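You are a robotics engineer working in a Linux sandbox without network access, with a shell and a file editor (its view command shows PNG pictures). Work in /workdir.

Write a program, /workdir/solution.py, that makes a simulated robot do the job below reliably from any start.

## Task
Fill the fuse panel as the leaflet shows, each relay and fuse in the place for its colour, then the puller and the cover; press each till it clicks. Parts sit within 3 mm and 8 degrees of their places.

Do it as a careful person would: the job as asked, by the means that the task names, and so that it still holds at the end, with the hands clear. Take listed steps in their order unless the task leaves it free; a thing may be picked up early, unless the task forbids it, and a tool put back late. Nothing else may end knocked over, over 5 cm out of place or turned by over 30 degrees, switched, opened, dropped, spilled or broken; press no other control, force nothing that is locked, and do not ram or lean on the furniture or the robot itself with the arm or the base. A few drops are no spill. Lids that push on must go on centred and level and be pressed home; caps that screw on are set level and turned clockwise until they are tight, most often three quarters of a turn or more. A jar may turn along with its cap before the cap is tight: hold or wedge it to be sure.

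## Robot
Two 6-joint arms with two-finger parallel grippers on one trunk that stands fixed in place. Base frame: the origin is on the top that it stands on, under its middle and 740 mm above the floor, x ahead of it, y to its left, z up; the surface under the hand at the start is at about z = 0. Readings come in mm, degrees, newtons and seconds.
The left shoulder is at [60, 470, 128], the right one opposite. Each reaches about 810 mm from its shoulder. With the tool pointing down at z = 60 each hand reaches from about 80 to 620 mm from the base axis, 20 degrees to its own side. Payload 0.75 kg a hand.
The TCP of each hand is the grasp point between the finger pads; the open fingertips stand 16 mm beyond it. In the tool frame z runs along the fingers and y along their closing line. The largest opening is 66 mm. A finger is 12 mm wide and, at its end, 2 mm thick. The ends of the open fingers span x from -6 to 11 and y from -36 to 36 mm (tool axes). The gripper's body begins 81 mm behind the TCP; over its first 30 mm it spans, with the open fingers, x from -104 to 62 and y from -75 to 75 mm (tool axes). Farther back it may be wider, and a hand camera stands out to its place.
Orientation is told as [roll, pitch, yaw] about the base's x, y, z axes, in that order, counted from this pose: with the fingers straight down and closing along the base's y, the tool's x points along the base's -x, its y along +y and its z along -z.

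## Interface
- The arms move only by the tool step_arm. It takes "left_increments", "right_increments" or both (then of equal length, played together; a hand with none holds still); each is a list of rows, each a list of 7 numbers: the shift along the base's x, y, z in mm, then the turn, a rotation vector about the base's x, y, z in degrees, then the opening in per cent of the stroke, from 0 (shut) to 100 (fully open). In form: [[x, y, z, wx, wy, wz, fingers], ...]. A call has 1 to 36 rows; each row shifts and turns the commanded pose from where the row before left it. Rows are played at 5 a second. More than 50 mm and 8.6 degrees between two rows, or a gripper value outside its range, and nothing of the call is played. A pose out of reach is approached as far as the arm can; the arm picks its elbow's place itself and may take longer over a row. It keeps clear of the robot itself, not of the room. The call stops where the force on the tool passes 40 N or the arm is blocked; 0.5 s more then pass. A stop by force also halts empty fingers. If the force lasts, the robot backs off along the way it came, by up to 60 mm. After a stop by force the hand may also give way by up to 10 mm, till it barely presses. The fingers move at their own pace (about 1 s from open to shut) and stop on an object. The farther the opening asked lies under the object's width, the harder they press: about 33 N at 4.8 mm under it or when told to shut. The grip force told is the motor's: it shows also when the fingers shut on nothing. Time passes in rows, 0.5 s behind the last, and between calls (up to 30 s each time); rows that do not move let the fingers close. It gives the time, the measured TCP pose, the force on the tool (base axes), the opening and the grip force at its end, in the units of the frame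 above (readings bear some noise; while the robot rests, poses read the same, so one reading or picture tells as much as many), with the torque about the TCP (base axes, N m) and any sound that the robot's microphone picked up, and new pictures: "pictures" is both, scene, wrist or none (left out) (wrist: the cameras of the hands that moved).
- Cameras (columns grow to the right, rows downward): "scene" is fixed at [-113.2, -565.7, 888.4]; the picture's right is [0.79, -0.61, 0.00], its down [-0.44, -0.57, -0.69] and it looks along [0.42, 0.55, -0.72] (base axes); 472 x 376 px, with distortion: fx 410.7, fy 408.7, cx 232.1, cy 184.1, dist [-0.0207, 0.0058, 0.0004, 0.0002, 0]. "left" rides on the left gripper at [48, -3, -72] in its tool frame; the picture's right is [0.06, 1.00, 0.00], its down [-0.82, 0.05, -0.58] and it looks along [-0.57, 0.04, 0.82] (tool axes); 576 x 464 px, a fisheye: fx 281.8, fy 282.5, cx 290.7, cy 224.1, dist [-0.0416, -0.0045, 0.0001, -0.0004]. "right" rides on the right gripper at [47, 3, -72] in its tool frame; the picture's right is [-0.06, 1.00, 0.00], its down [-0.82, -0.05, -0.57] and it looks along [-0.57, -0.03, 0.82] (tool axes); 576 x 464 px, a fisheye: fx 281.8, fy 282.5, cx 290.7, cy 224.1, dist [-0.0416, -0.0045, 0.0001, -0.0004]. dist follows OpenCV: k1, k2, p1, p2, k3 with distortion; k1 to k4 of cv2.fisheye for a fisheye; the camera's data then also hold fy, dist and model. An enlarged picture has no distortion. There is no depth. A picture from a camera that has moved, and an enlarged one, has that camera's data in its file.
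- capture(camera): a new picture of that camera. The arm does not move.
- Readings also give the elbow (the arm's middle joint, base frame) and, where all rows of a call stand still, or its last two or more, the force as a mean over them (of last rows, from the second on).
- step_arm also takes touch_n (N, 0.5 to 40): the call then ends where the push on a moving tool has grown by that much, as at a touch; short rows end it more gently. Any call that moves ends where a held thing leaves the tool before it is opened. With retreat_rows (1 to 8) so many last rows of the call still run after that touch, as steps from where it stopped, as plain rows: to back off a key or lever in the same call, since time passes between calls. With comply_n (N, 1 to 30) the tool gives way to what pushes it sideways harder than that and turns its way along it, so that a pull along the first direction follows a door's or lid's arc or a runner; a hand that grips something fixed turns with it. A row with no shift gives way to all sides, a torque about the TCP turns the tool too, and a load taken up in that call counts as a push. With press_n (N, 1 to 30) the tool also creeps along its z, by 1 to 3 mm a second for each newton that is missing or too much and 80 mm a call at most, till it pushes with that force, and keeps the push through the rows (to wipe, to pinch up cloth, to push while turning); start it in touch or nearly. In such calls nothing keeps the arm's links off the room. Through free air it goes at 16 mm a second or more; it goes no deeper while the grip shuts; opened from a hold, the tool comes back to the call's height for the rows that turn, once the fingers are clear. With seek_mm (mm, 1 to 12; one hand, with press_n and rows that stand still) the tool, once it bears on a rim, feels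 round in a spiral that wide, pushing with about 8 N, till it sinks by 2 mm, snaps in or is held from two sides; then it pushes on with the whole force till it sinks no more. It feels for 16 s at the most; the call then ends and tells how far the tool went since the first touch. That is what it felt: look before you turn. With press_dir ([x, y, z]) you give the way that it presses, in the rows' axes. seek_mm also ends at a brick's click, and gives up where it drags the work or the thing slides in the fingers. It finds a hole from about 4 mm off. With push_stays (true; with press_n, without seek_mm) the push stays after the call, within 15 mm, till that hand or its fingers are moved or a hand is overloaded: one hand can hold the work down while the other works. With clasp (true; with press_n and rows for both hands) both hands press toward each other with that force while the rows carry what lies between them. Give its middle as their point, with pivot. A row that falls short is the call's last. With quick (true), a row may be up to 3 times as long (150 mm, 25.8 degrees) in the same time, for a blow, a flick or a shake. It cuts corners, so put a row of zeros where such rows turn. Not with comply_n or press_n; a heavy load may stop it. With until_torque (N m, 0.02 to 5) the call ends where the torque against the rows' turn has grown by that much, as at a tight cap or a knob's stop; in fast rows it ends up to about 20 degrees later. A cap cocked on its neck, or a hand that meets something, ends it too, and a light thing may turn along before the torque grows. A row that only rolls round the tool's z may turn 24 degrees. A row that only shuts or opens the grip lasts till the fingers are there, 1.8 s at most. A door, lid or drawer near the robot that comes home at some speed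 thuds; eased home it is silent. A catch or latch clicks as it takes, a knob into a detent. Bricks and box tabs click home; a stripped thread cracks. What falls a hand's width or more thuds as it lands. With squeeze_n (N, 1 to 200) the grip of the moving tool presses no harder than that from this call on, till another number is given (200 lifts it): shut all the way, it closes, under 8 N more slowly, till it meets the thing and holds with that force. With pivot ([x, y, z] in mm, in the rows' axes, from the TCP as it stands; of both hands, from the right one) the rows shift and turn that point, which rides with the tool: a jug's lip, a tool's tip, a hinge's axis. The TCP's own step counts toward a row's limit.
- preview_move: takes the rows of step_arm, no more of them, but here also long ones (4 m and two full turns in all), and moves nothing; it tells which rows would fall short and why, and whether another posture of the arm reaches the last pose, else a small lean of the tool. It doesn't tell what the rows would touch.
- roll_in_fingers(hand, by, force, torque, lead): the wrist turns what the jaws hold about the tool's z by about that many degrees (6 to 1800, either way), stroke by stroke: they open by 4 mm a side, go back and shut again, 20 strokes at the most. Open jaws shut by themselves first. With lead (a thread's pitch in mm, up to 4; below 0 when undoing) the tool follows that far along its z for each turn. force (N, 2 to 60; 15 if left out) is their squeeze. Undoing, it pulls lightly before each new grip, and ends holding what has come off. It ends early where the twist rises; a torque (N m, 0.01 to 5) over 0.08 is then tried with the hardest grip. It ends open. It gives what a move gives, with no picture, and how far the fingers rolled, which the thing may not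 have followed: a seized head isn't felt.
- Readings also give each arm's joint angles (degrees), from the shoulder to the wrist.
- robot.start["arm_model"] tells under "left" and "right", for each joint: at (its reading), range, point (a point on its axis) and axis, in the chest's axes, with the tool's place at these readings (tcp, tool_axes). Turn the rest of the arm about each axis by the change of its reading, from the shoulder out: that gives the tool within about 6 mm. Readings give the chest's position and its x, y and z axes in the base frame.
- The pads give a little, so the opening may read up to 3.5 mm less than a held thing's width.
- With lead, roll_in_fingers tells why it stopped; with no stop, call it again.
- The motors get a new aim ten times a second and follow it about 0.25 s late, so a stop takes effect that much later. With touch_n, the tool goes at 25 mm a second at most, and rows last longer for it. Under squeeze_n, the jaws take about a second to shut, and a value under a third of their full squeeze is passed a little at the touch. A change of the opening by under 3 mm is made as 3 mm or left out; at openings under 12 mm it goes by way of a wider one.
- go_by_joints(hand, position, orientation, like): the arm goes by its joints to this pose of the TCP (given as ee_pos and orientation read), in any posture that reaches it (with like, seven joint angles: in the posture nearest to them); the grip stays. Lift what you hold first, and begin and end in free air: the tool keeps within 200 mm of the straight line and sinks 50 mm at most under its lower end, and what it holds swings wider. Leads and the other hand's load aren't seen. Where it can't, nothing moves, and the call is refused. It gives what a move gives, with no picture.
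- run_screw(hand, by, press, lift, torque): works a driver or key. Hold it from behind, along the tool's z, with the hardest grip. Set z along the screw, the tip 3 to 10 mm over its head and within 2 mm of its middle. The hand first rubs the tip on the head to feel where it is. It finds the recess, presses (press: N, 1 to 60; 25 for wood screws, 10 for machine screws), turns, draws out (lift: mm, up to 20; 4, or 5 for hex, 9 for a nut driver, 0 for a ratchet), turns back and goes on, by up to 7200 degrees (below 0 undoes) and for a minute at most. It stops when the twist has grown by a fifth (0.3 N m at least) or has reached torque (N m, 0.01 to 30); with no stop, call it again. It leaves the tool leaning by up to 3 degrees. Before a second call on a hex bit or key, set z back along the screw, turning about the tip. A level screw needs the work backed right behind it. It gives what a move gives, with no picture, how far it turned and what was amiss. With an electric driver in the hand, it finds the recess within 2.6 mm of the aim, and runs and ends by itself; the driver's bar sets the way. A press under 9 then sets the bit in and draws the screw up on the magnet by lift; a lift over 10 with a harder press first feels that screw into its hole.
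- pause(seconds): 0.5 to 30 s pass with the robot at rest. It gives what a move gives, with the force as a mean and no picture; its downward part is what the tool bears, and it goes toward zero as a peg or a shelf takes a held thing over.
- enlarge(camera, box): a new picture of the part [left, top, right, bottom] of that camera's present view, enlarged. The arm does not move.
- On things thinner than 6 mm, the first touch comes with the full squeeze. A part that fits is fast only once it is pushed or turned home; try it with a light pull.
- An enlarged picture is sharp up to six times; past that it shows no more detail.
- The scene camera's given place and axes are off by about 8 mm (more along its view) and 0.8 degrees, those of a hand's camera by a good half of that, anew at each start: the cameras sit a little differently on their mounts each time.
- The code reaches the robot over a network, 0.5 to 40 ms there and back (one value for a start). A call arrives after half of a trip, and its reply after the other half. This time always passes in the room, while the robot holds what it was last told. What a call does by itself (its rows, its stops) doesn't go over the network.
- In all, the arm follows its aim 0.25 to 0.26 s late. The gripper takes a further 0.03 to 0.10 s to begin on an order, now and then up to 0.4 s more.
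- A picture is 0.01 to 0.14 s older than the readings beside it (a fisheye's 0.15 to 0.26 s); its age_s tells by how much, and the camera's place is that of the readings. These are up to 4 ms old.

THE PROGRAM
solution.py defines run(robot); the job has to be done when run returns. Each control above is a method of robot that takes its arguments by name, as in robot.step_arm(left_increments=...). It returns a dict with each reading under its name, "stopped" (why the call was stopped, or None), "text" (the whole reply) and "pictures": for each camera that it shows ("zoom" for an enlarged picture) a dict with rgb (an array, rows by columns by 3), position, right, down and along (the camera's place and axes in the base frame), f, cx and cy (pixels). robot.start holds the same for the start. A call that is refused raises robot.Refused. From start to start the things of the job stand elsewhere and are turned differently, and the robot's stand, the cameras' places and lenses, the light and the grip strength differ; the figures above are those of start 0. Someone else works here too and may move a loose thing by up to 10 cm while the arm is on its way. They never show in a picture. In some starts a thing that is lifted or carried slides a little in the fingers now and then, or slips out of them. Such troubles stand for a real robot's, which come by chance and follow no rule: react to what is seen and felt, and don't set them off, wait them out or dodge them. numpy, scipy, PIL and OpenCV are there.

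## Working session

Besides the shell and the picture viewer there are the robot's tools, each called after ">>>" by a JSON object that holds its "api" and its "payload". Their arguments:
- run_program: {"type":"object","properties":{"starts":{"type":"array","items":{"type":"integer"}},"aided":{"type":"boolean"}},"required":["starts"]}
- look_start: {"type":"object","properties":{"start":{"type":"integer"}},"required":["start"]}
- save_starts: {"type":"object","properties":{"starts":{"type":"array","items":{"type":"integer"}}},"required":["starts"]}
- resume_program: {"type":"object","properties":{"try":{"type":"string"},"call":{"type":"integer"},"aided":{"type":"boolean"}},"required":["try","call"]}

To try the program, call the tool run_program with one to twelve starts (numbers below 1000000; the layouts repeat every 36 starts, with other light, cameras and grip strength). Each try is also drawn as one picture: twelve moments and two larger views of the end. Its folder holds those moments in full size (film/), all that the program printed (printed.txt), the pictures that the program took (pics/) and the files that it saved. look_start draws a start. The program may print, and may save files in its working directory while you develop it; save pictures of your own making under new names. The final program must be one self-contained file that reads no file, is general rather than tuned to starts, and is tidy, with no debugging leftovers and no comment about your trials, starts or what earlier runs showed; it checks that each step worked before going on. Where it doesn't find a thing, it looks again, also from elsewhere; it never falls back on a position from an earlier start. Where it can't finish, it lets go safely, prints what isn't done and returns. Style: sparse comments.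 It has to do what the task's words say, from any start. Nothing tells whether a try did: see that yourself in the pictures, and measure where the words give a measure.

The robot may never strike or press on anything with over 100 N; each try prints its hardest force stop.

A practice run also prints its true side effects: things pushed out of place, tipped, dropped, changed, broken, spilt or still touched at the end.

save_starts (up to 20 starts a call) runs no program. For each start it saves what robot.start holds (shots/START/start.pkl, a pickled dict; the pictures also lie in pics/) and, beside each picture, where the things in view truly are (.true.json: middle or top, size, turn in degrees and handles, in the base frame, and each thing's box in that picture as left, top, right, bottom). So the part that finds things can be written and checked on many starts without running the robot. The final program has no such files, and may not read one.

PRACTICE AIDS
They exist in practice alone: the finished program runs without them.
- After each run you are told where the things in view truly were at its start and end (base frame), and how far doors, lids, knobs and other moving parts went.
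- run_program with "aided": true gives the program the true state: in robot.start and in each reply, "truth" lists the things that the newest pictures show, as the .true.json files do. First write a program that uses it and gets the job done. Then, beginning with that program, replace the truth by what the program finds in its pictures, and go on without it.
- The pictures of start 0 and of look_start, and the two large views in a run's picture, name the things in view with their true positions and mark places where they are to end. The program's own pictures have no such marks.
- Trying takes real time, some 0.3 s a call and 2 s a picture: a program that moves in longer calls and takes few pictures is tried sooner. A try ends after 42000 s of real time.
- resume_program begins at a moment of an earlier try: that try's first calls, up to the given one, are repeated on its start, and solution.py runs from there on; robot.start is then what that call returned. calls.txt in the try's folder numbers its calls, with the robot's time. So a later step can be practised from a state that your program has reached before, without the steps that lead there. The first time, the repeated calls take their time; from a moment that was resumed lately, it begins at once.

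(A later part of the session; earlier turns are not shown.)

```bash
cd /workdir; ls; wc -l src/*
```

```text
exp
pics
runs
shots
solution.py
src
start0
tools
v
  103 src/10_math.py
  250 src/20_fit.py
  113 src/30_shapes.py
  154 src/40_arm.py
  108 src/45_body.py
  105 src/50_scene.py
  143 src/55_map.py
  155 src/60_find.py
   55 src/70_plan.py
  133 src/80_job.py
 1319 total
```

```bash
cd /workdir; cat src/10_math.py src/20_fit.py src/30_shapes.py
```

```text
"""Fills the fuse panel: relays, fuses, puller, cover.

One hand lifts a part off the bench, the other takes it over by its top and plugs it in. All places
come from the hand cameras, by fitting the known shapes to the edges in their pictures.
Units: mm, radians, N. A pose is a 4 x 4 matrix; a twist is (shift, rotation vector).
"""
import functools
import itertools

import cv2
import numpy as np
from scipy.spatial import ConvexHull
from scipy.spatial.transform import Rotation

HANDS = ('left', 'right')
DEG = np.pi / 180
EX, EY, EZ = np.eye(3)


class Trouble(Exception):
    """A step did not work out."""


# ---------------------------------------------------------------- poses

def unit(v):
    v = np.asarray(v, float)
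    return v / (np.linalg.norm(v, axis=-1, keepdims=True) + 1e-12)


def cross_matrix(v):
    return np.array([[0, -v[2], v[1]], [v[2], 0, -v[0]], [-v[1], v[0], 0]])


def rot(w):
    angle = np.sqrt(np.dot(w, w))
    if angle < 1e-12:
        return np.eye(3)
    k = cross_matrix(np.asarray(w) / angle)
    return np.eye(3) + np.sin(angle) * k + (1 - np.cos(angle)) * k @ k


def rotvec(r):
    v = np.array([r[2, 1] - r[1, 2], r[0, 2] - r[2, 0], r[1, 0] - r[0, 1]]) / 2
    sin, cos = np.sqrt(v @ v), (np.trace(r) - 1) / 2
    if cos < -0.99:
        return Rotation.from_matrix(r).as_rotvec()
    return v * np.arctan2(sin, cos) / sin if sin > 1e-12 else v


def pose(r=None, p=(0, 0, 0)):
    t = np.eye(4)
    t[:3, 3] = p
    if r is not None:
        t[:3, :3] = r
    return t


def shift(x=0.0, y=0.0, z=0.0):
    return pose(p=(x, y, z))


def turn(axis, degrees):
    return pose(rot(np.asarray(axis) * degrees * DEG))


def inv(t):
    return pose(t[:3, :3].T, -t[:3, :3].T @ t[:3, 3])


def apply(t, points):
    return np.asarray(points, float) @ t[:3, :3].T + t[:3, 3]


def from_twist(d):
    return pose(rot(d[3:]), d[:3])


def twist(t):
    return np.r_[t[:3, 3], rotvec(t[:3, :3])]


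def adjoint(t):
    """Carries a twist from the frame t into its parent."""
    r = t[:3, :3]
    return np.block([[r, cross_matrix(t[:3, 3]) @ r], [np.zeros((3, 3)), r]])


def axes(z, x):
    """The rotation with this z and an x as near as may be to the given one."""
    z = unit(z)
    x = unit(x - z * np.dot(x, z))
    return np.c_[x, np.cross(z, x), z]


def spread(mm, degrees):
    return np.diag(np.r_[np.broadcast_to(mm, 3), np.broadcast_to(degrees, 3) * DEG] ** 2)


def lean(direction, target=EZ):
    return np.arccos(np.clip(np.dot(direction, target), -1, 1)) / DEG


# ---------------------------------------------------------------- pictures and shape fitting

class View:
    """A picture with its lens, and the pose at which the camera is believed to have stood."""

    def __init__(self, picture, at=None, gain=1.0):
        self.rgb = picture['rgb']
        self.f = np.array([picture['f'], picture.get('fy', picture['f'])], float)
        self.c = np.array([picture['cx'], picture['cy']], float) - 0.5
        self.k = picture['dist'] if picture.get('model') == 'fisheye' else None
        u, _, vt = np.linalg.svd(np.c_[picture['right'], picture['down'], picture['along']])
        self.told = pose(u @ vt, picture['position'])
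        self.at = self.told if at is None else at
        self.size = np.array(self.rgb.shape[1::-1])
        self.smooth = cv2.GaussianBlur((self.rgb * gain).astype(np.float32), (0, 0), 0.7)

    def tones(self):
        """Hue, saturation and value, with light and glare evened out by the look of the bench nearby."""
        small = cv2.resize(self.smooth, None, fx=1 / 6, fy=1 / 6, interpolation=cv2.INTER_AREA)
        hue, sat, value = hsv(small)
        wood = ((hue > 24) & (hue < 55) & (sat > 0.2) & (sat < 0.62) & (value > 0.3))[..., None].astype(np.float32)
        sums = cv2.GaussianBlur(np.concatenate([small * wood, wood], -1), (0, 0), self.f[0] / 48)
        gain = (BENCH * (sums[..., 3:] + 0.02) / (sums[..., :3] + 0.02 * BENCH)).astype(np.float32)
        return hsv(self.smooth * cv2.resize(gain, tuple(self.size)))

    def bend(self, angle):
        a2, k = angle * angle, self.k
        return 1 + a2 * (k[0] + a2 * (k[1] + a2 * (k[2] + a2 * k[3])))

    def project(self, points):
        v = apply(inv(self.at), points)
        if self.k is None:
            return v[..., :2] / np.maximum(v[..., 2:], 1e-3) * self.f + self.c
        r = np.hypot(v[..., 0], v[..., 1]) + 1e-9
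        angle = np.minimum(np.arctan2(r, v[..., 2]), 1.5)
        return v[..., :2] * (angle * self.bend(angle) / r)[..., None] * self.f + self.c

    def rays(self, pixels):
        m = (np.asarray(pixels, float) - self.c) / self.f
        if self.k is None:
            v = unit(np.concatenate([m, np.ones_like(m[..., :1])], -1))
        else:
            angle = r = np.hypot(m[..., 0], m[..., 1]) + 1e-9
            for _ in range(5):
                angle = r / self.bend(angle)
            v = np.concatenate([m * (np.sin(angle) / r)[..., None], np.cos(angle)[..., None]], -1)
        return v @ self.at[:3, :3].T

    def ground(self, pixels, z=0.0):
        v = self.rays(pixels)
        return self.at[:3, 3] + v * (z - self.at[2, 3]) / np.minimum(v[..., 2:], -1e-3)

    def holds(self, pixels, margin=3):
        ok = ((pixels >= margin) & (pixels <= self.size - 1 - margin)).all(-1)
        if self.k is not None:
            ok &= np.linalg.norm(pixels - self.c, axis=-1) < self.size[0] / 2 - 8 - margin
        return ok

    def sample(self, image, pixels):
        grid = pixels.reshape(len(pixels), -1, 2).astype(np.float32)
        values = cv2.remap(image, grid, None, cv2.INTER_LINEAR, borderMode=cv2.BORDER_REPLICATE)
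        return values.reshape(pixels.shape[:-1] + image.shape[2:])


def box(x, y, z):
    """Lower and upper corner; each span is (from, to), or a width about zero."""
    return np.array([(-s / 2, s / 2) if np.isscalar(s) else sorted(s) for s in (x, y, z)], float).T


def corners(b):
    return np.array(list(itertools.product(*b.T)))


def box_planes(b):
    return np.r_[np.c_[-np.eye(3), b[0]], np.c_[np.eye(3), -b[1]]]


def placed(t, solids):
    """Convex solids are arrays of planes (normal, offset), negative inside."""
    back = inv(t)
    return [planes @ back for planes in solids]


def hidden(points, eye, solids):
    out = np.zeros(len(points), bool)
    for planes in solids:
        start = points @ planes[:, :3].T + planes[:, 3]
        slope = planes[:, :3] @ eye + planes[:, 3] - start
        at = -start / np.where(np.abs(slope) < 1e-9, 1e-9, slope)
        enter = np.where(slope < 0, at, 0).max(1)
        out |= np.maximum(enter, 0) < np.minimum(np.where(slope < 0, 1, at).min(1), 1)
    return out


class Shape:
    """Boxes, and points along those edges that show in pictures."""

    def __init__(self):
        self.boxes, self.solids, self.points = [], [], np.zeros((0, 15))

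    def line(self, a, b, n1, n2, step, radius=0.0, weight=1.0, bright=0):
        """An edge between faces n1 and n2; bright tells whether face n1 is the lighter side."""
        a, b = np.asarray(a, float), np.asarray(b, float)
        length = np.linalg.norm(b - a)
        n = max(1, round(length / step))
        end = min(0.3, (radius + 0.4) / length)
        s = end + (1 - 2 * end) * (np.arange(n) + 0.5) / n
        rest = np.r_[(b - a) / length, n1, n2, radius, weight, bright]
        self.points = np.r_[self.points, np.c_[a + s[:, None] * (b - a), np.tile(rest, (n, 1))]]

    def add(self, b, step=0.0, radius=0.0, weight=1.0, bright=0, rim=None, sides=True, foot=True):
        """A box; with a step also its edges: the upper rim, the upright sides, the foot."""
        self.boxes.append(b)
        self.solids.append(box_planes(b + [[0.1 + 0.3 * radius], [-0.1 - 0.3 * radius]]))
        if not step:
            return
        for (i, j, k), si, sj in itertools.product(((2, 0, 1), (2, 1, 0), (0, 1, 2)), (0, 1), (0, 1)):
            if (i == 0 and not sides) or (i == 2 and si == 0 and not foot) or (i == 2 and si == 1 and rim is False):
                continue
            ends = b.copy()
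            ends[:, i], ends[:, j] = b[si, i], b[sj, j]
            n1, n2 = np.eye(3)[i] * (2 * si - 1), np.eye(3)[j] * (2 * sj - 1)
            self.line(*ends, n1, n2, step, radius, weight, bright if i == 2 and si else 0)

    def mark(self, x, y, z, step, weight=1.0, bright=1):
        """A rectangle printed on a face that looks along z."""
        ring = np.array([[x[0], y[0], z], [x[1], y[0], z], [x[1], y[1], z], [x[0], y[1], z]])
        for a, b in zip(ring, np.roll(ring, -1, 0)):
            self.line(a, b, EZ, unit(unit(np.cross(b - a, EZ)) * 0.01 + EZ), step, 0, weight, bright)

    def outline(self, eye):
        """The edge points that face the eye, their directions, outward sides, weights and row numbers."""
        p, t, n1, n2, (radius, weight, bright) = *np.split(self.points[:, :12], 4, 1), self.points[:, 12:].T
        sight = unit(eye - p)
        f1, f2 = (sight * n1).sum(1), (sight * n2).sum(1)
        crease = np.minimum(f1, f2) > 0.08
        out = unit(np.cross(t, sight))
        away = np.where(crease[:, None], n2 - n1, n1 + n2)
        out *= np.sign((out * away).sum(1))[:, None]
        p = p + radius[:, None] * (np.where(crease[:, None], unit(n1 + n2), out) - n1 - n2)
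        weight = weight * np.where(crease & (radius > 0), 0.5, 1)
        keep = (np.maximum(f1, f2) > 0.08) & (np.abs((sight * t).sum(1)) < 0.97)
        keep = np.flatnonzero(keep)
        keep = keep[~hidden(p[keep], eye, self.solids)]
        return p[keep], t[keep], out[keep], weight[keep], (bright * (f1 > 0.08))[keep], keep


def edge_profiles(shape, at, view, screens, reach):
    """For each visible edge point: edge strength across it, and how a twist of the shape moves it (px)."""
    eye = view.at[:3, 3]
    p, t, out, weight, bright, index = shape.outline(apply(inv(at), eye))
    world = apply(at, p)
    u = view.project(world)
    keep = view.holds(u) & ~hidden(world, eye, screens)
    p, t, out, weight, bright, index, world, u = (a[keep] for a in (p, t, out, weight, bright, index, world, u))
    if len(p) < 4:
        return None
    slope = np.stack([view.project(world + 0.05 * at[:3, i]) - u for i in range(3)], -1) / 0.05
    along = unit(np.einsum('nij,nj->ni', slope, t))
    normal = along[:, ::-1] * [1, -1]
    normal *= np.sign(np.einsum('ni,nij,nj->n', normal, slope, out))[:, None]
    pull = np.einsum('ni,nij->nj', normal, slope)
    offsets = np.arange(-2 * reach - 2, 2 * reach + 2.1) / 2
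    line = u[:, None] + offsets[None, :, None] * normal[:, None]
    colour = sum(view.sample(view.smooth, line + s * along[:, None]) for s in (-2, -1, 0, 1, 2)) / 5
    step = (colour[:, :-4] - colour[:, 4:]) / (cv2.blur(colour, (25, 1))[:, 2:-2] + 25)
    strength = np.linalg.norm(step, axis=-1) * np.where(bright[:, None] * step.sum(-1) < 0, 0.1, 1)
    strength *= view.holds(line[:, 2:-2], 1)
    return dict(strength=strength, jac=np.c_[pull, np.cross(p, pull)], weight=weight, u=u, normal=normal,
                index=index)


def ridges(strength, floor):
    """Sub-pixel offsets of the local maxima, and how much each counts as an edge."""
    a, b, c = strength[:, :-2], strength[:, 1:-1], strength[:, 2:]
    peak = (b > a) & (b >= c) & (b > floor)
    offset = np.arange(b.shape[1]) - (b.shape[1] - 1) / 2 + np.clip((c - a) / (4 * b - 2 * a - 2 * c + 1e-9), -.5, .5)
    return offset / 2, np.where(peak, b / (b + 4 * floor), 0)


def search(strength, jac, weight, cov, offset, floor, rng):
    """The twist that lays most points on edges, by sampling from cov and narrowing down."""
    worth = ridges(strength, floor)[1].astype(np.float32)
    middle, rows = (worth.shape[1] - 1) / 2, np.arange(len(worth))[None] * (worth.shape[1] + 2)
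    info, mean = np.linalg.inv(cov), -offset
    for count in (3000, 1200, 800, 600, 600):
        width = np.clip(0.25 * np.median(np.sqrt(np.einsum('ni,ij,nj->n', jac, cov, jac))), 0.8, 4)
        soft = np.zeros_like(worth)
        for s in range(-int(4 * width), int(4 * width) + 1):
            moved = np.roll(np.pad(worth, ((0, 0), (20, 20))), s, 1)[:, 20:-20]
            soft = np.maximum(soft, moved * np.float32(np.exp(-(s / 2 / width) ** 2 / 2)))
        soft = np.pad(soft, ((0, 0), (1, 1))).ravel()
        d = mean + rng.standard_normal((count, 6)) @ np.linalg.cholesky(cov).T
        cols = np.clip(np.rint(2 * d @ jac.T + middle).astype(int), -1, worth.shape[1]) + 1
        score = soft[rows + cols] @ weight / weight.sum()
        score -= 0.002 * np.einsum('ni,ij,nj->n', d + offset, info, d + offset)
        best = d[np.argsort(-score)[:25]]
        mean = best[:5].mean(0)
        cov = 0.8 * (best - mean).T @ (best - mean) / len(best) + 0.05 * cov
    return mean


class Fit:
    """Moves a shape from a guess, uncertain by cov in its own frame, onto the edges in the views."""

    def __init__(self, shape, guess, cov, views, screens=(), floor=0.04, searches=2):
        rng = np.random.default_rng(0)
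        self.at, self.share, self.count, self.support, self.score, self.cov = guess, 0.0, 0, -np.inf, 0.0, cov
        info = np.linalg.inv(cov)
        for stage in range(searches + 4):
            offset = twist(inv(guess) @ self.at)
            reach = 5
            if stage < searches:
                scale = 1 if stage == 0 else 0.12
                seen = self.profiles(shape, views, screens, 1)
                if seen is None:
                    return
                sway = np.sqrt(np.einsum('ni,ij,nj->n', seen['jac'], cov * scale, seen['jac']))
                reach = int(np.clip(2.5 * np.percentile(sway, 80), 6, 70))
            seen = self.profiles(shape, views, screens, reach)
            if seen is None:
                return
            strength, jac, weight = seen['strength'], seen['jac'], seen['weight']
            if stage < searches:
                few = slice(None, None, 1 + len(jac) // 400)
                d = search(strength[few], jac[few], weight[few], cov * scale, offset * (stage == 0), floor, rng)
            else:
                where, worth = ridges(strength, floor)
                d, rows = np.zeros(6), np.arange(len(jac))
                for width in ((2.5, 2, 1.5) if stage == searches else (1.2, 0.9, 0.7)):
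                    gap = where - (jac @ d)[:, None]
                    pick = np.argmax(worth * np.exp(-(gap / (1.5 * width)) ** 2 / 2), 1)
                    miss, found = gap[rows, pick], worth[rows, pick]
                    w = weight * found / (1 + (miss / width) ** 2) ** 2
                    normal = jac.T * w @ jac + info
                    d = d + np.linalg.solve(normal, jac.T @ (w * miss) - info @ (offset + d))
                good = (np.abs(miss) < 1.2) & (found > 0)
                self.share, self.count = weight[good].sum() / weight.sum(), int(good.sum())
                self.score = (weight * found * np.exp(-miss ** 2 / 2)).sum() / weight.sum()
                self.support = (self.score - 0.2) * weight.sum()
                self.cov, self.seen = np.linalg.inv(normal), dict(seen, miss=miss, good=good, w=w)
            self.at = self.at @ from_twist(d)

    def profiles(self, shape, views, screens, reach):
        parts = [edge_profiles(shape, self.at, view, screens, reach) for view in views]
        parts = [dict(p, view=np.full(len(p['u']), i)) for i, p in enumerate(parts) if p]
        return {key: np.concatenate([p[key] for p in parts]) for key in parts[0]} if parts else None


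# ---------------------------------------------------------------- shapes

FINGER = np.array([  # corners of the finger on the tool's +y side, with the jaws shut
    [8.1, 0, 16], [-1.9, 0, 16], [8.1, 1.7, 16], [-1.9, 1.7, 16], [16.6, 23, -29], [-18, 23, -29],
    [17.5, 4.5, -35], [-25.5, 5.5, -50], [-25.5, 26, -50]])
KNUCKLE = np.array([[x, y, z] for x, z in ((17.5, -35), (29, -44), (28, -56), (21, -76), (-21, -76), (-25.5, -50))
                    for y in (4.5, 26)])
FINGER_PLANES = [np.unique(ConvexHull(p).equations.round(4), axis=0) for p in (FINGER, KNUCKLE)]
PALM = [box((-37, 32), 150, (-97, -75)), box((-113, -37), 48, (-137, -85)), box((32, 64), 24, (-93, -68)),
        box((-37, 35), 80, (-225, -97))]


def finger_solids(opening):
    return [(planes @ shift(y=-opening / 2)) * [1, side, 1, 1] for planes in FINGER_PLANES for side in (1, -1)]


def finger_shape(opening):
    shape = Shape()
    for side in (-1, 1):
        def at(x, y, z):
            return x, side * (y + opening / 2), z
        inner, near, outer, far = -side * EY, unit([1, 0, .19]), unit([0, side, .48]), unit([-1, 0, .36])
        shape.line(at(8.1, 1.7, 16), at(13.74, 16, -14), near, outer, 1)
        shape.line(at(-1.9, 0, 16), at(-16.3, 4.1, -24), inner, far, 1.5)
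        shape.line(at(8.1, 0, 16), at(-1.9, 0, 16), inner, EZ, 0.7)
        shape.line(at(8.1, 0, 16), at(8.1, 1.7, 16), near, EZ, 0.3)
        shape.line(at(8.1, 0, 16), at(15.6, 4.55, -24), inner, near, 2, weight=0.3)
    return shape


PLATE, LEDGE, DECK, SOCKET_TOP = 6.3, 24.3, 32.8, 45.3
FUSE_COLOURS = ('orange', 'yellow', 'blue', 'green', 'red', 'yellow', 'orange', 'green')
SOCKETS = ([('cube', colour, 28, y) for colour, y in (('black', 72.5), ('grey', 33.5), ('black', -6.5))]
           + [('slim', 'purple', 28, -38), ('slim', 'teal', 28, -63)]
           + [('fuse', colour, -26, 77 - 22 * i) for i, colour in enumerate(FUSE_COLOURS)]
           + [('puller', 'white', 28, -85)])
SOCKET_SIZE = {'cube': (32, 32), 'slim': (27, 18.5), 'fuse': (34, 13), 'puller': (19.8, 14)}


def panel_shape():
    """Origin on the bench under its middle, x towards the relays, y towards the first socket."""
    shape = Shape()
    for kind, _, x, y in SOCKETS:
        shape.add(box(*SOCKET_SIZE[kind], (DECK, SOCKET_TOP)) + [x, y, 0], 3.5, sides=False, foot=False,
                  bright=int(kind != 'puller'), weight=0.3 if kind == 'puller' else 1)
        if kind == 'fuse':
            shape.mark((-59.2, -46.9), (y - 9.67, y + 9.67), DECK, 3.5, weight=1.5)
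    shape.add(box(126, 194, (LEDGE, DECK)), 8, 1, weight=0.3, sides=False, foot=False)
    shape.add(box(133, 203, (PLATE, LEDGE)), 8, 1, weight=0.3, foot=False)
    shape.add(box(132, 251.7, (0, PLATE)), 8, weight=0.4, sides=False, foot=False)
    return shape


HEIGHT = {'cube': 26.0, 'slim': 26.0, 'fuse': 21.6, 'puller': 42.0, 'cover': 76.0}
BODY = {'cube': box(28, 28, (0, 26)), 'slim': box(23, 15.3, (0, 26)), 'fuse': box(29.2, 7.7, (0, 21.6)),
        'puller': box(13, 8, (0, 42))}
KEYED = {'cube': ((-12.6, -9.4), (-13, 13)), 'slim': ((-10.2, -7.4), (-6.4, 6.4))}  # the stripe on a relay's top
BLADE = 11.5
BLADES = {  # middle, and size along x and y
    'cube': ((8.7, 0, 0.8, 6.4), (-7.2, 0, 6.4, 0.8), (0, 8.7, 6.4, 0.8), (0, -8.7, 6.4, 0.8)),
    'slim': ((7.3, 0, 0.8, 6.4), (0.5, 0, 0.8, 6.4), (-7, 4.3, 4.8, 0.8), (-7, -4.3, 4.8, 0.8)),
    'fuse': ((8.15, 0, 8.1, 0.8), (-8.15, 0, 8.1, 0.8)), 'puller': ()}


def part_shape(kind, step=1.2):
    """Origin in the middle of the body's foot; seated, its axes are the panel's."""
    shape = Shape()
    if kind == 'fuse':
        shape.add(box(29.2, 7.7, (0, 18)), step, 0.5, rim=False)
        shape.add(box(29.2, 8.9, (18, 21.6)), step, 0.5)
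    else:
        shape.add(BODY[kind], step, 1)
    if kind in KEYED:
        shape.mark(*KEYED[kind], HEIGHT[kind], step, bright=0)
    for x, y, wide, deep in BLADES[kind]:
        shape.add(box(wide, deep, (1.5 - BLADE, 0)) + [x, y, 0], step * 1.5, weight=0.5, rim=False, foot=False)
        along = EX * (wide > deep) + EY * (wide < deep)
        tip, half, face = np.array([x, y, -BLADE]), along * (max(wide, deep) / 2 - 1.3), np.cross(along, EZ)
        for side in (face, -face):
            shape.line(tip - half + 0.2 * side, tip + half + 0.2 * side, -EZ, side, step, weight=0.5)
    return shape


def plain_shape(b, step, radius):
    shape = Shape()
    shape.add(b, step, radius)
    return shape


def cover_shape():
    shape = Shape()
    shape.add(box(202, 132, (0, 62)), 4, 1)
    shape.add(box(60, 12, (62, 76)), 1.5, 1)
    return shape


SHAPES = dict({kind: part_shape(kind) for kind in BODY}, panel=panel_shape(), cover=cover_shape(),
              carrier=plain_shape(box(168, 100, (0, 16)), 4, 0))
BARE = {kind: plain_shape(b, 1.2, 0.5 if kind == 'fuse' else 1) for kind, b in BODY.items()}


class Thing:
    def __init__(self, kind, colour, at):
        self.kind, self.colour, self.at, self.shape = kind, colour, at, SHAPES[kind]

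    def __str__(self):
        return f'{self.colour} {self.kind}'

    def blocks(self):
        return [(self.at, b) for b in self.shape.boxes]

    def middle(self):
        return apply(self.at, self.shape.boxes[0].mean(0))
```

```bash
cd /workdir; cat src/40_arm.py src/45_body.py
```

```text
# ---------------------------------------------------------------- arms

DOWN = np.diag([-1.0, 1.0, -1.0])
LIMITS = np.array([[-170, -85, 22, -150, 18, -171], [170, 78, 162, 150, 122, 171]]) * DEG
FRICTION = np.array([0.27, 0.55, 0.45, 0.1, 0.12, 0.33]) * DEG  # by how much a joint trails its aim
FULL_OPENING = 66.0


def about(axis, angles):
    """Rotations about a base axis (0, 1, 2), for an array of angles."""
    r = np.zeros(np.shape(angles) + (3, 3))
    i, j = (axis + 1) % 3, (axis + 2) % 3
    r[..., axis, axis] = 1
    r[..., i, i] = r[..., j, j] = np.cos(angles)
    r[..., j, i] = np.sin(angles)
    r[..., i, j] = -r[..., j, i]
    return r


def ease(n):
    return (1 - np.cos(np.pi * np.arange(1, n + 1) / n)) / 2


def sides_of(change):
    return np.sign(change) * (np.abs(change) > 0.1 * DEG)


class Arm:
    """Joint angles q are the motors'; the links truly stand at q + offsets."""

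    def __init__(self, start, hand):
        model = start['arm_model'][hand]
        points = np.array(model['point'] + [model['tcp']]) + start['chest position']
        self.hand, self.shoulder = hand, points[1]
        self.links = np.linalg.norm(points[[3, 5, 7]] - points[[1, 3, 5]], axis=1)
        self.offsets, self.trim = np.zeros(6), np.zeros(6)
        self.slack = np.array([-FRICTION, FRICTION])
        self.read(start)
        self.aim, self.grip = self.q + self.sag(self.q), FULL_OPENING
        self.gain = bench_gain(start['pictures'][hand]['rgb'])
        self.mount = inv(self.reading) @ View(start['pictures'][hand]).told

    def read(self, reply):
        r = Rotation.from_euler('xyz', reply[self.hand + '_orientation'], degrees=True).as_matrix()
        self.reading = pose(r @ DOWN, reply[self.hand + '_ee_pos'])
        self.q = self.inverse(self.reading)
        self.opening = reply[self.hand + '_opening']
        self.force = np.array(reply[self.hand + '_force'])

    def chain(self, q):
        """Tool poses, and a point and the axis of each joint."""
        q = np.asarray(q)
        r, p, points, spins = np.eye(3), self.shoulder + np.zeros(q.shape[:-1] + (3,)), [], []
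        for i, (axis, length) in enumerate(zip((2, 1, 1, 2, 1, 2), (0, self.links[0], self.links[1], 0, 0, self.links[2]))):
            r = r @ about(axis, q[..., i])
            points.append(p)
            spins.append(r[..., axis])
            p = p + length * r[..., 2]
        tool = np.zeros(q.shape[:-1] + (4, 4))
        tool[..., :3, :3], tool[..., :3, 3], tool[..., 3, 3] = r, p, 1
        return tool, np.stack(points, -2), np.stack(spins, -2)

    def inverse(self, tool):
        """Joint angles with the elbow up; out of reach, the arm comes out stretched."""
        upper, fore, hand = self.links
        x, y, z = np.moveaxis(tool[..., :3, 3] - hand * tool[..., :3, 2] - self.shoulder, -1, 0)
        bend = np.arccos(np.clip((x * x + y * y + z * z - upper ** 2 - fore ** 2) / (2 * upper * fore), -1, 1))
        lift = np.arctan2(np.hypot(x, y), z) - np.arctan2(fore * np.sin(bend), upper + fore * np.cos(bend))
        swing = np.arctan2(y, x)
        m = about(1, -lift - bend) @ about(2, -swing) @ tool[..., :3, :3]
        return np.stack([swing, lift, bend, np.arctan2(m[..., 1, 2], m[..., 0, 2]),
                         np.arccos(np.clip(m[..., 2, 2], -1, 1)), np.arctan2(m[..., 2, 1], -m[..., 2, 0])], -1)

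    def jacobian(self, q):
        tool, points, spins = self.chain(q)
        return np.c_[np.cross(spins, tool[:3, 3] - points), spins].T

    def sag(self, q):
        """How far the aim has to lead each joint to bear the arm's weight."""
        tool, points, spins = self.chain(q)
        masses = ((0.5, points[2], 2), (0.7, points[4], 3), (1.0, apply(tool, [-20, 0, -100]), 6))
        torque = sum(m * np.cross(spins, p - points)[:, 2] * (np.arange(6) < n) for m, p, n in masses)
        return torque * [0, 1.15, 0.9, 6, 4, 6] * DEG / 1000

    def true(self, q=None):
        """Where the tool truly is at these motor angles; trim is what the last look showed on top."""
        tool = self.chain((self.q if q is None else q) + self.offsets)[0]
        tool[..., :3, :3] = rot(self.trim[3:]) @ tool[..., :3, :3]
        tool[..., :3, 3] += self.trim[:3]
        return tool

    def correct(self, q=None, tool=None):
        """Takes in that the tool truly stood at this pose; without one, forgets the last correction."""
        self.trim = np.zeros(6)
        if tool is not None:
            model = self.true(q)
            self.trim = np.r_[tool[:3, 3] - model[:3, 3], rotvec(tool[:3, :3] @ model[:3, :3].T)]

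    def solve(self, tool):
        tool = np.array(tool)
        tool[..., :3, :3] = rot(-self.trim[3:]) @ tool[..., :3, :3]
        tool[..., :3, 3] -= self.trim[:3]
        return self.inverse(tool) - self.offsets

    def room_at(self, q):
        """Degrees to the nearest joint limit, or to where the elbow would stand out into the room."""
        back = -self.links[0] * np.sin(q[..., 1])
        outwards = -back * np.sin(q[..., 0]) * np.sign(self.shoulder[1])
        elbow = np.minimum(95 - outwards, 165 - back) / 5
        return np.minimum(np.minimum(q - LIMITS[0], LIMITS[1] - q).min(-1) / DEG, elbow)

    def room(self, tool):
        return self.room_at(self.solve(tool))

    def swing(self, q, start=None):
        """A path on which all joints turn evenly."""
        start = self.q if start is None else start
        tools = self.chain(np.linspace(start, q, 9))[0]
        way = np.linalg.norm(np.diff(tools[:, :3, 3], axis=0), axis=1).sum()
        n = int(max(way / 26, np.abs(q - start).max() / DEG / 4.5)) + 2
        return start + (q - start) * ease(n)[:, None]

    def line(self, tool, step=20.0, start=None):
        """A straight path of the tool."""
        start = self.true(start)
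        way, spin = tool[:3, 3] - start[:3, 3], rotvec(tool[:3, :3] @ start[:3, :3].T)
        n = int(max(np.linalg.norm(way) / step, np.linalg.norm(spin) / DEG / 4)) + 1
        return self.solve([pose(rot(s * spin) @ start[:3, :3], start[:3, 3] + s * way) for s in ease(n)])

    def lead(self, q, sides):
        """The aim that brings the joints to q against sag, and against friction when they come from these sides."""
        return q + self.sag(q) + self.slack.mean(0) + sides * (self.slack[1] - self.slack[0]) / 2

    def rows(self, aims):
        rows, at = [], self.chain(self.aim)[0]
        for aim in aims:
            for n in itertools.count(1):
                tools = [at, *self.chain(np.linspace(self.aim, aim, n + 1)[1:])[0]]
                steps = [np.r_[b[:3, 3] - a[:3, 3], rotvec(b[:3, :3] @ a[:3, :3].T) / DEG] for a, b in zip(tools, tools[1:])]
                if (np.linalg.norm(np.reshape(steps, (n, 2, 3)), axis=2) < [49, 8.4]).all():
                    break
            rows += [[*map(float, step), 100 * self.grip / FULL_OPENING] for step in steps]
            self.aim, at = aim, tools[-1]
        return rows

    def learn(self, sides):
        """Takes in how far the joints, having moved freely, stayed behind their aim."""
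        miss = (self.aim - self.lead(self.q, sides)) * np.abs(sides)
        self.slack += miss * np.where(sides * [[-1], [1]] > 0, 0.5, 0.15)
        half = np.clip((self.slack[1] - self.slack[0]) / 2, FRICTION - 0.2 * DEG, FRICTION + 0.3 * DEG)
        edge = np.where(sides > 0, self.slack[1] - half, np.where(sides < 0, self.slack[0] + half, self.slack.mean(0)))
        self.slack = np.array([edge - half, edge + half])


RUN_UP = np.array([0.5, 0.6, 0.6, 0.8, 0.8, 1.0]) * DEG


class HandView(View):
    def __init__(self, picture, arm):
        super().__init__(picture, arm.true() @ arm.mount, arm.gain)
        self.arm, self.q, self.opening = arm, arm.q, arm.opening

    def tool(self):
        return self.at @ inv(self.arm.mount)

    def fingers(self):
        return placed(self.tool(), finger_solids(self.opening))

    def open(self):
        """Where the camera sees past its own fingers."""
        clouds = [apply(self.tool(), half) for frame in FINGER_FRAMES for half in np.split(finger_points(self.opening, frame), 2)]
        pixels = np.stack(np.meshgrid(*map(np.arange, self.size)), -1)
        ahead = (pixels[..., 1] - self.c[1]) / self.f[1] < 0.66
        return self.holds(pixels) & ahead & ~silhouette(self, clouds, 4)


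class Body:
    """The robot's controls, in terms of joint paths and views."""

    def __init__(self, robot):
        self.robot, self.reply, self.still = robot, robot.start, True
        self.arms, self.heard = [Arm(robot.start, hand) for hand in HANDS], []

    def take(self, reply, still=False):
        self.reply = reply
        for arm in self.arms:
            arm.read(reply)
        self.still = still
        self.heard += [str(reply['heard'])] if reply.get('heard') else []
        return reply

    def glide(self, arm, q, sides=None):
        """A short move by the joints, which ends more exactly than rows do; gives the reason if stopped."""
        aim = arm.lead(q, sides_of(q - arm.q) if sides is None else sides)
        tool = arm.chain(aim)[0]
        orientation = Rotation.from_matrix(tool[:3, :3] @ DOWN).as_euler('xyz', degrees=True)
        try:
            reply = self.robot.go_by_joints(hand=arm.hand, position=tool[:3, 3].tolist(), orientation=orientation.tolist(),
                                            like=self.reply[arm.hand + '_joint angles'])
            arm.aim = aim
        except self.robot.Refused:
            reply = self.robot.step_arm(**{arm.hand + '_increments': arm.rows([aim, aim])})
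        return self.take(reply)['stopped']

    def play(self, paths, rest=0, **options):
        """Moves arms along their joint paths; gives the reason if that was cut short."""
        aims = {}
        for arm, path in paths.items():
            steps = np.diff([arm.q, *path], axis=0)
            sides = np.sign(steps) * np.abs(sides_of(np.abs(steps).sum(0)))
            aims[arm] = [arm.lead(q, s) for q, s in zip(path, sides)]
        return self.send(aims, rest, **options)

    def send(self, aims, rest=0, **options):
        rows = {arm: arm.rows(aims[arm]) for arm in aims}
        count = max(map(len, rows.values())) + rest
        for arm in aims:
            rows[arm] += [[0] * 6 + [100 * arm.grip / FULL_OPENING]] * (count - len(rows[arm]))
        for i in range(0, count, 36):
            moves = {arm.hand + '_increments': r[i:i + 36] for arm, r in rows.items()}
            reply = self.take(self.robot.step_arm(**moves, **options), rest > 0)
            reason = reply['stopped'] or next((key for key in reply if 'reach' in key), None)
            if not reason and i + 36 >= count and max(np.abs(arm.aim - arm.q).max() for arm in aims) > 12 * DEG:
                reason = 'did not get there'
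            if reason:
                for arm in aims:
                    arm.aim = arm.q
                    self.glide(arm, arm.q)
                return reason
        return None

    def line_up(self, arm, tool, goal, within, tries=4):
        """Brings the tool exactly to a pose, each joint coming from the side that the stroke to the goal goes on with."""
        q = arm.solve(tool)
        stroke = arm.solve(goal) - q
        sides = np.where(np.abs(stroke) > 0.1 * DEG, np.sign(stroke), np.where(q > arm.q, 1, -1))
        run_up = np.abs(stroke) * 8 / np.linalg.norm(goal[:3, 3] - tool[:3, 3])
        for _ in range(tries):
            self.play({arm: [q - sides * np.maximum(run_up, RUN_UP)]})
            self.glide(arm, q, sides)
            arm.learn(sides)
            miss = twist(inv(tool @ shift(z=25)) @ arm.true() @ shift(z=25))
            if np.linalg.norm(miss * [1, 1, 0.5, 25, 25, 25]) < within:
                break
        return miss

    def look(self, arm, pixels=None):
        """A view from the hand's camera; with pixels, an enlarged one that shows them."""
        if not self.still:
            self.take(self.robot.pause(seconds=0.5), True)
        if pixels is None:
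            picture = self.robot.capture(camera=arm.hand)['pictures'][arm.hand]
        else:
            low, high = pixels.min(0), pixels.max(0)
            half = np.clip((high - low).max() / 2, 48, 230)
            middle = np.clip((low + high) / 2, half, [576 - half, 464 - half])
            frame = [int(round(v)) for v in np.r_[middle - half, middle + half]]
            picture = self.robot.enlarge(camera=arm.hand, box=frame)['pictures']['zoom']
        return HandView(picture, arm)
```

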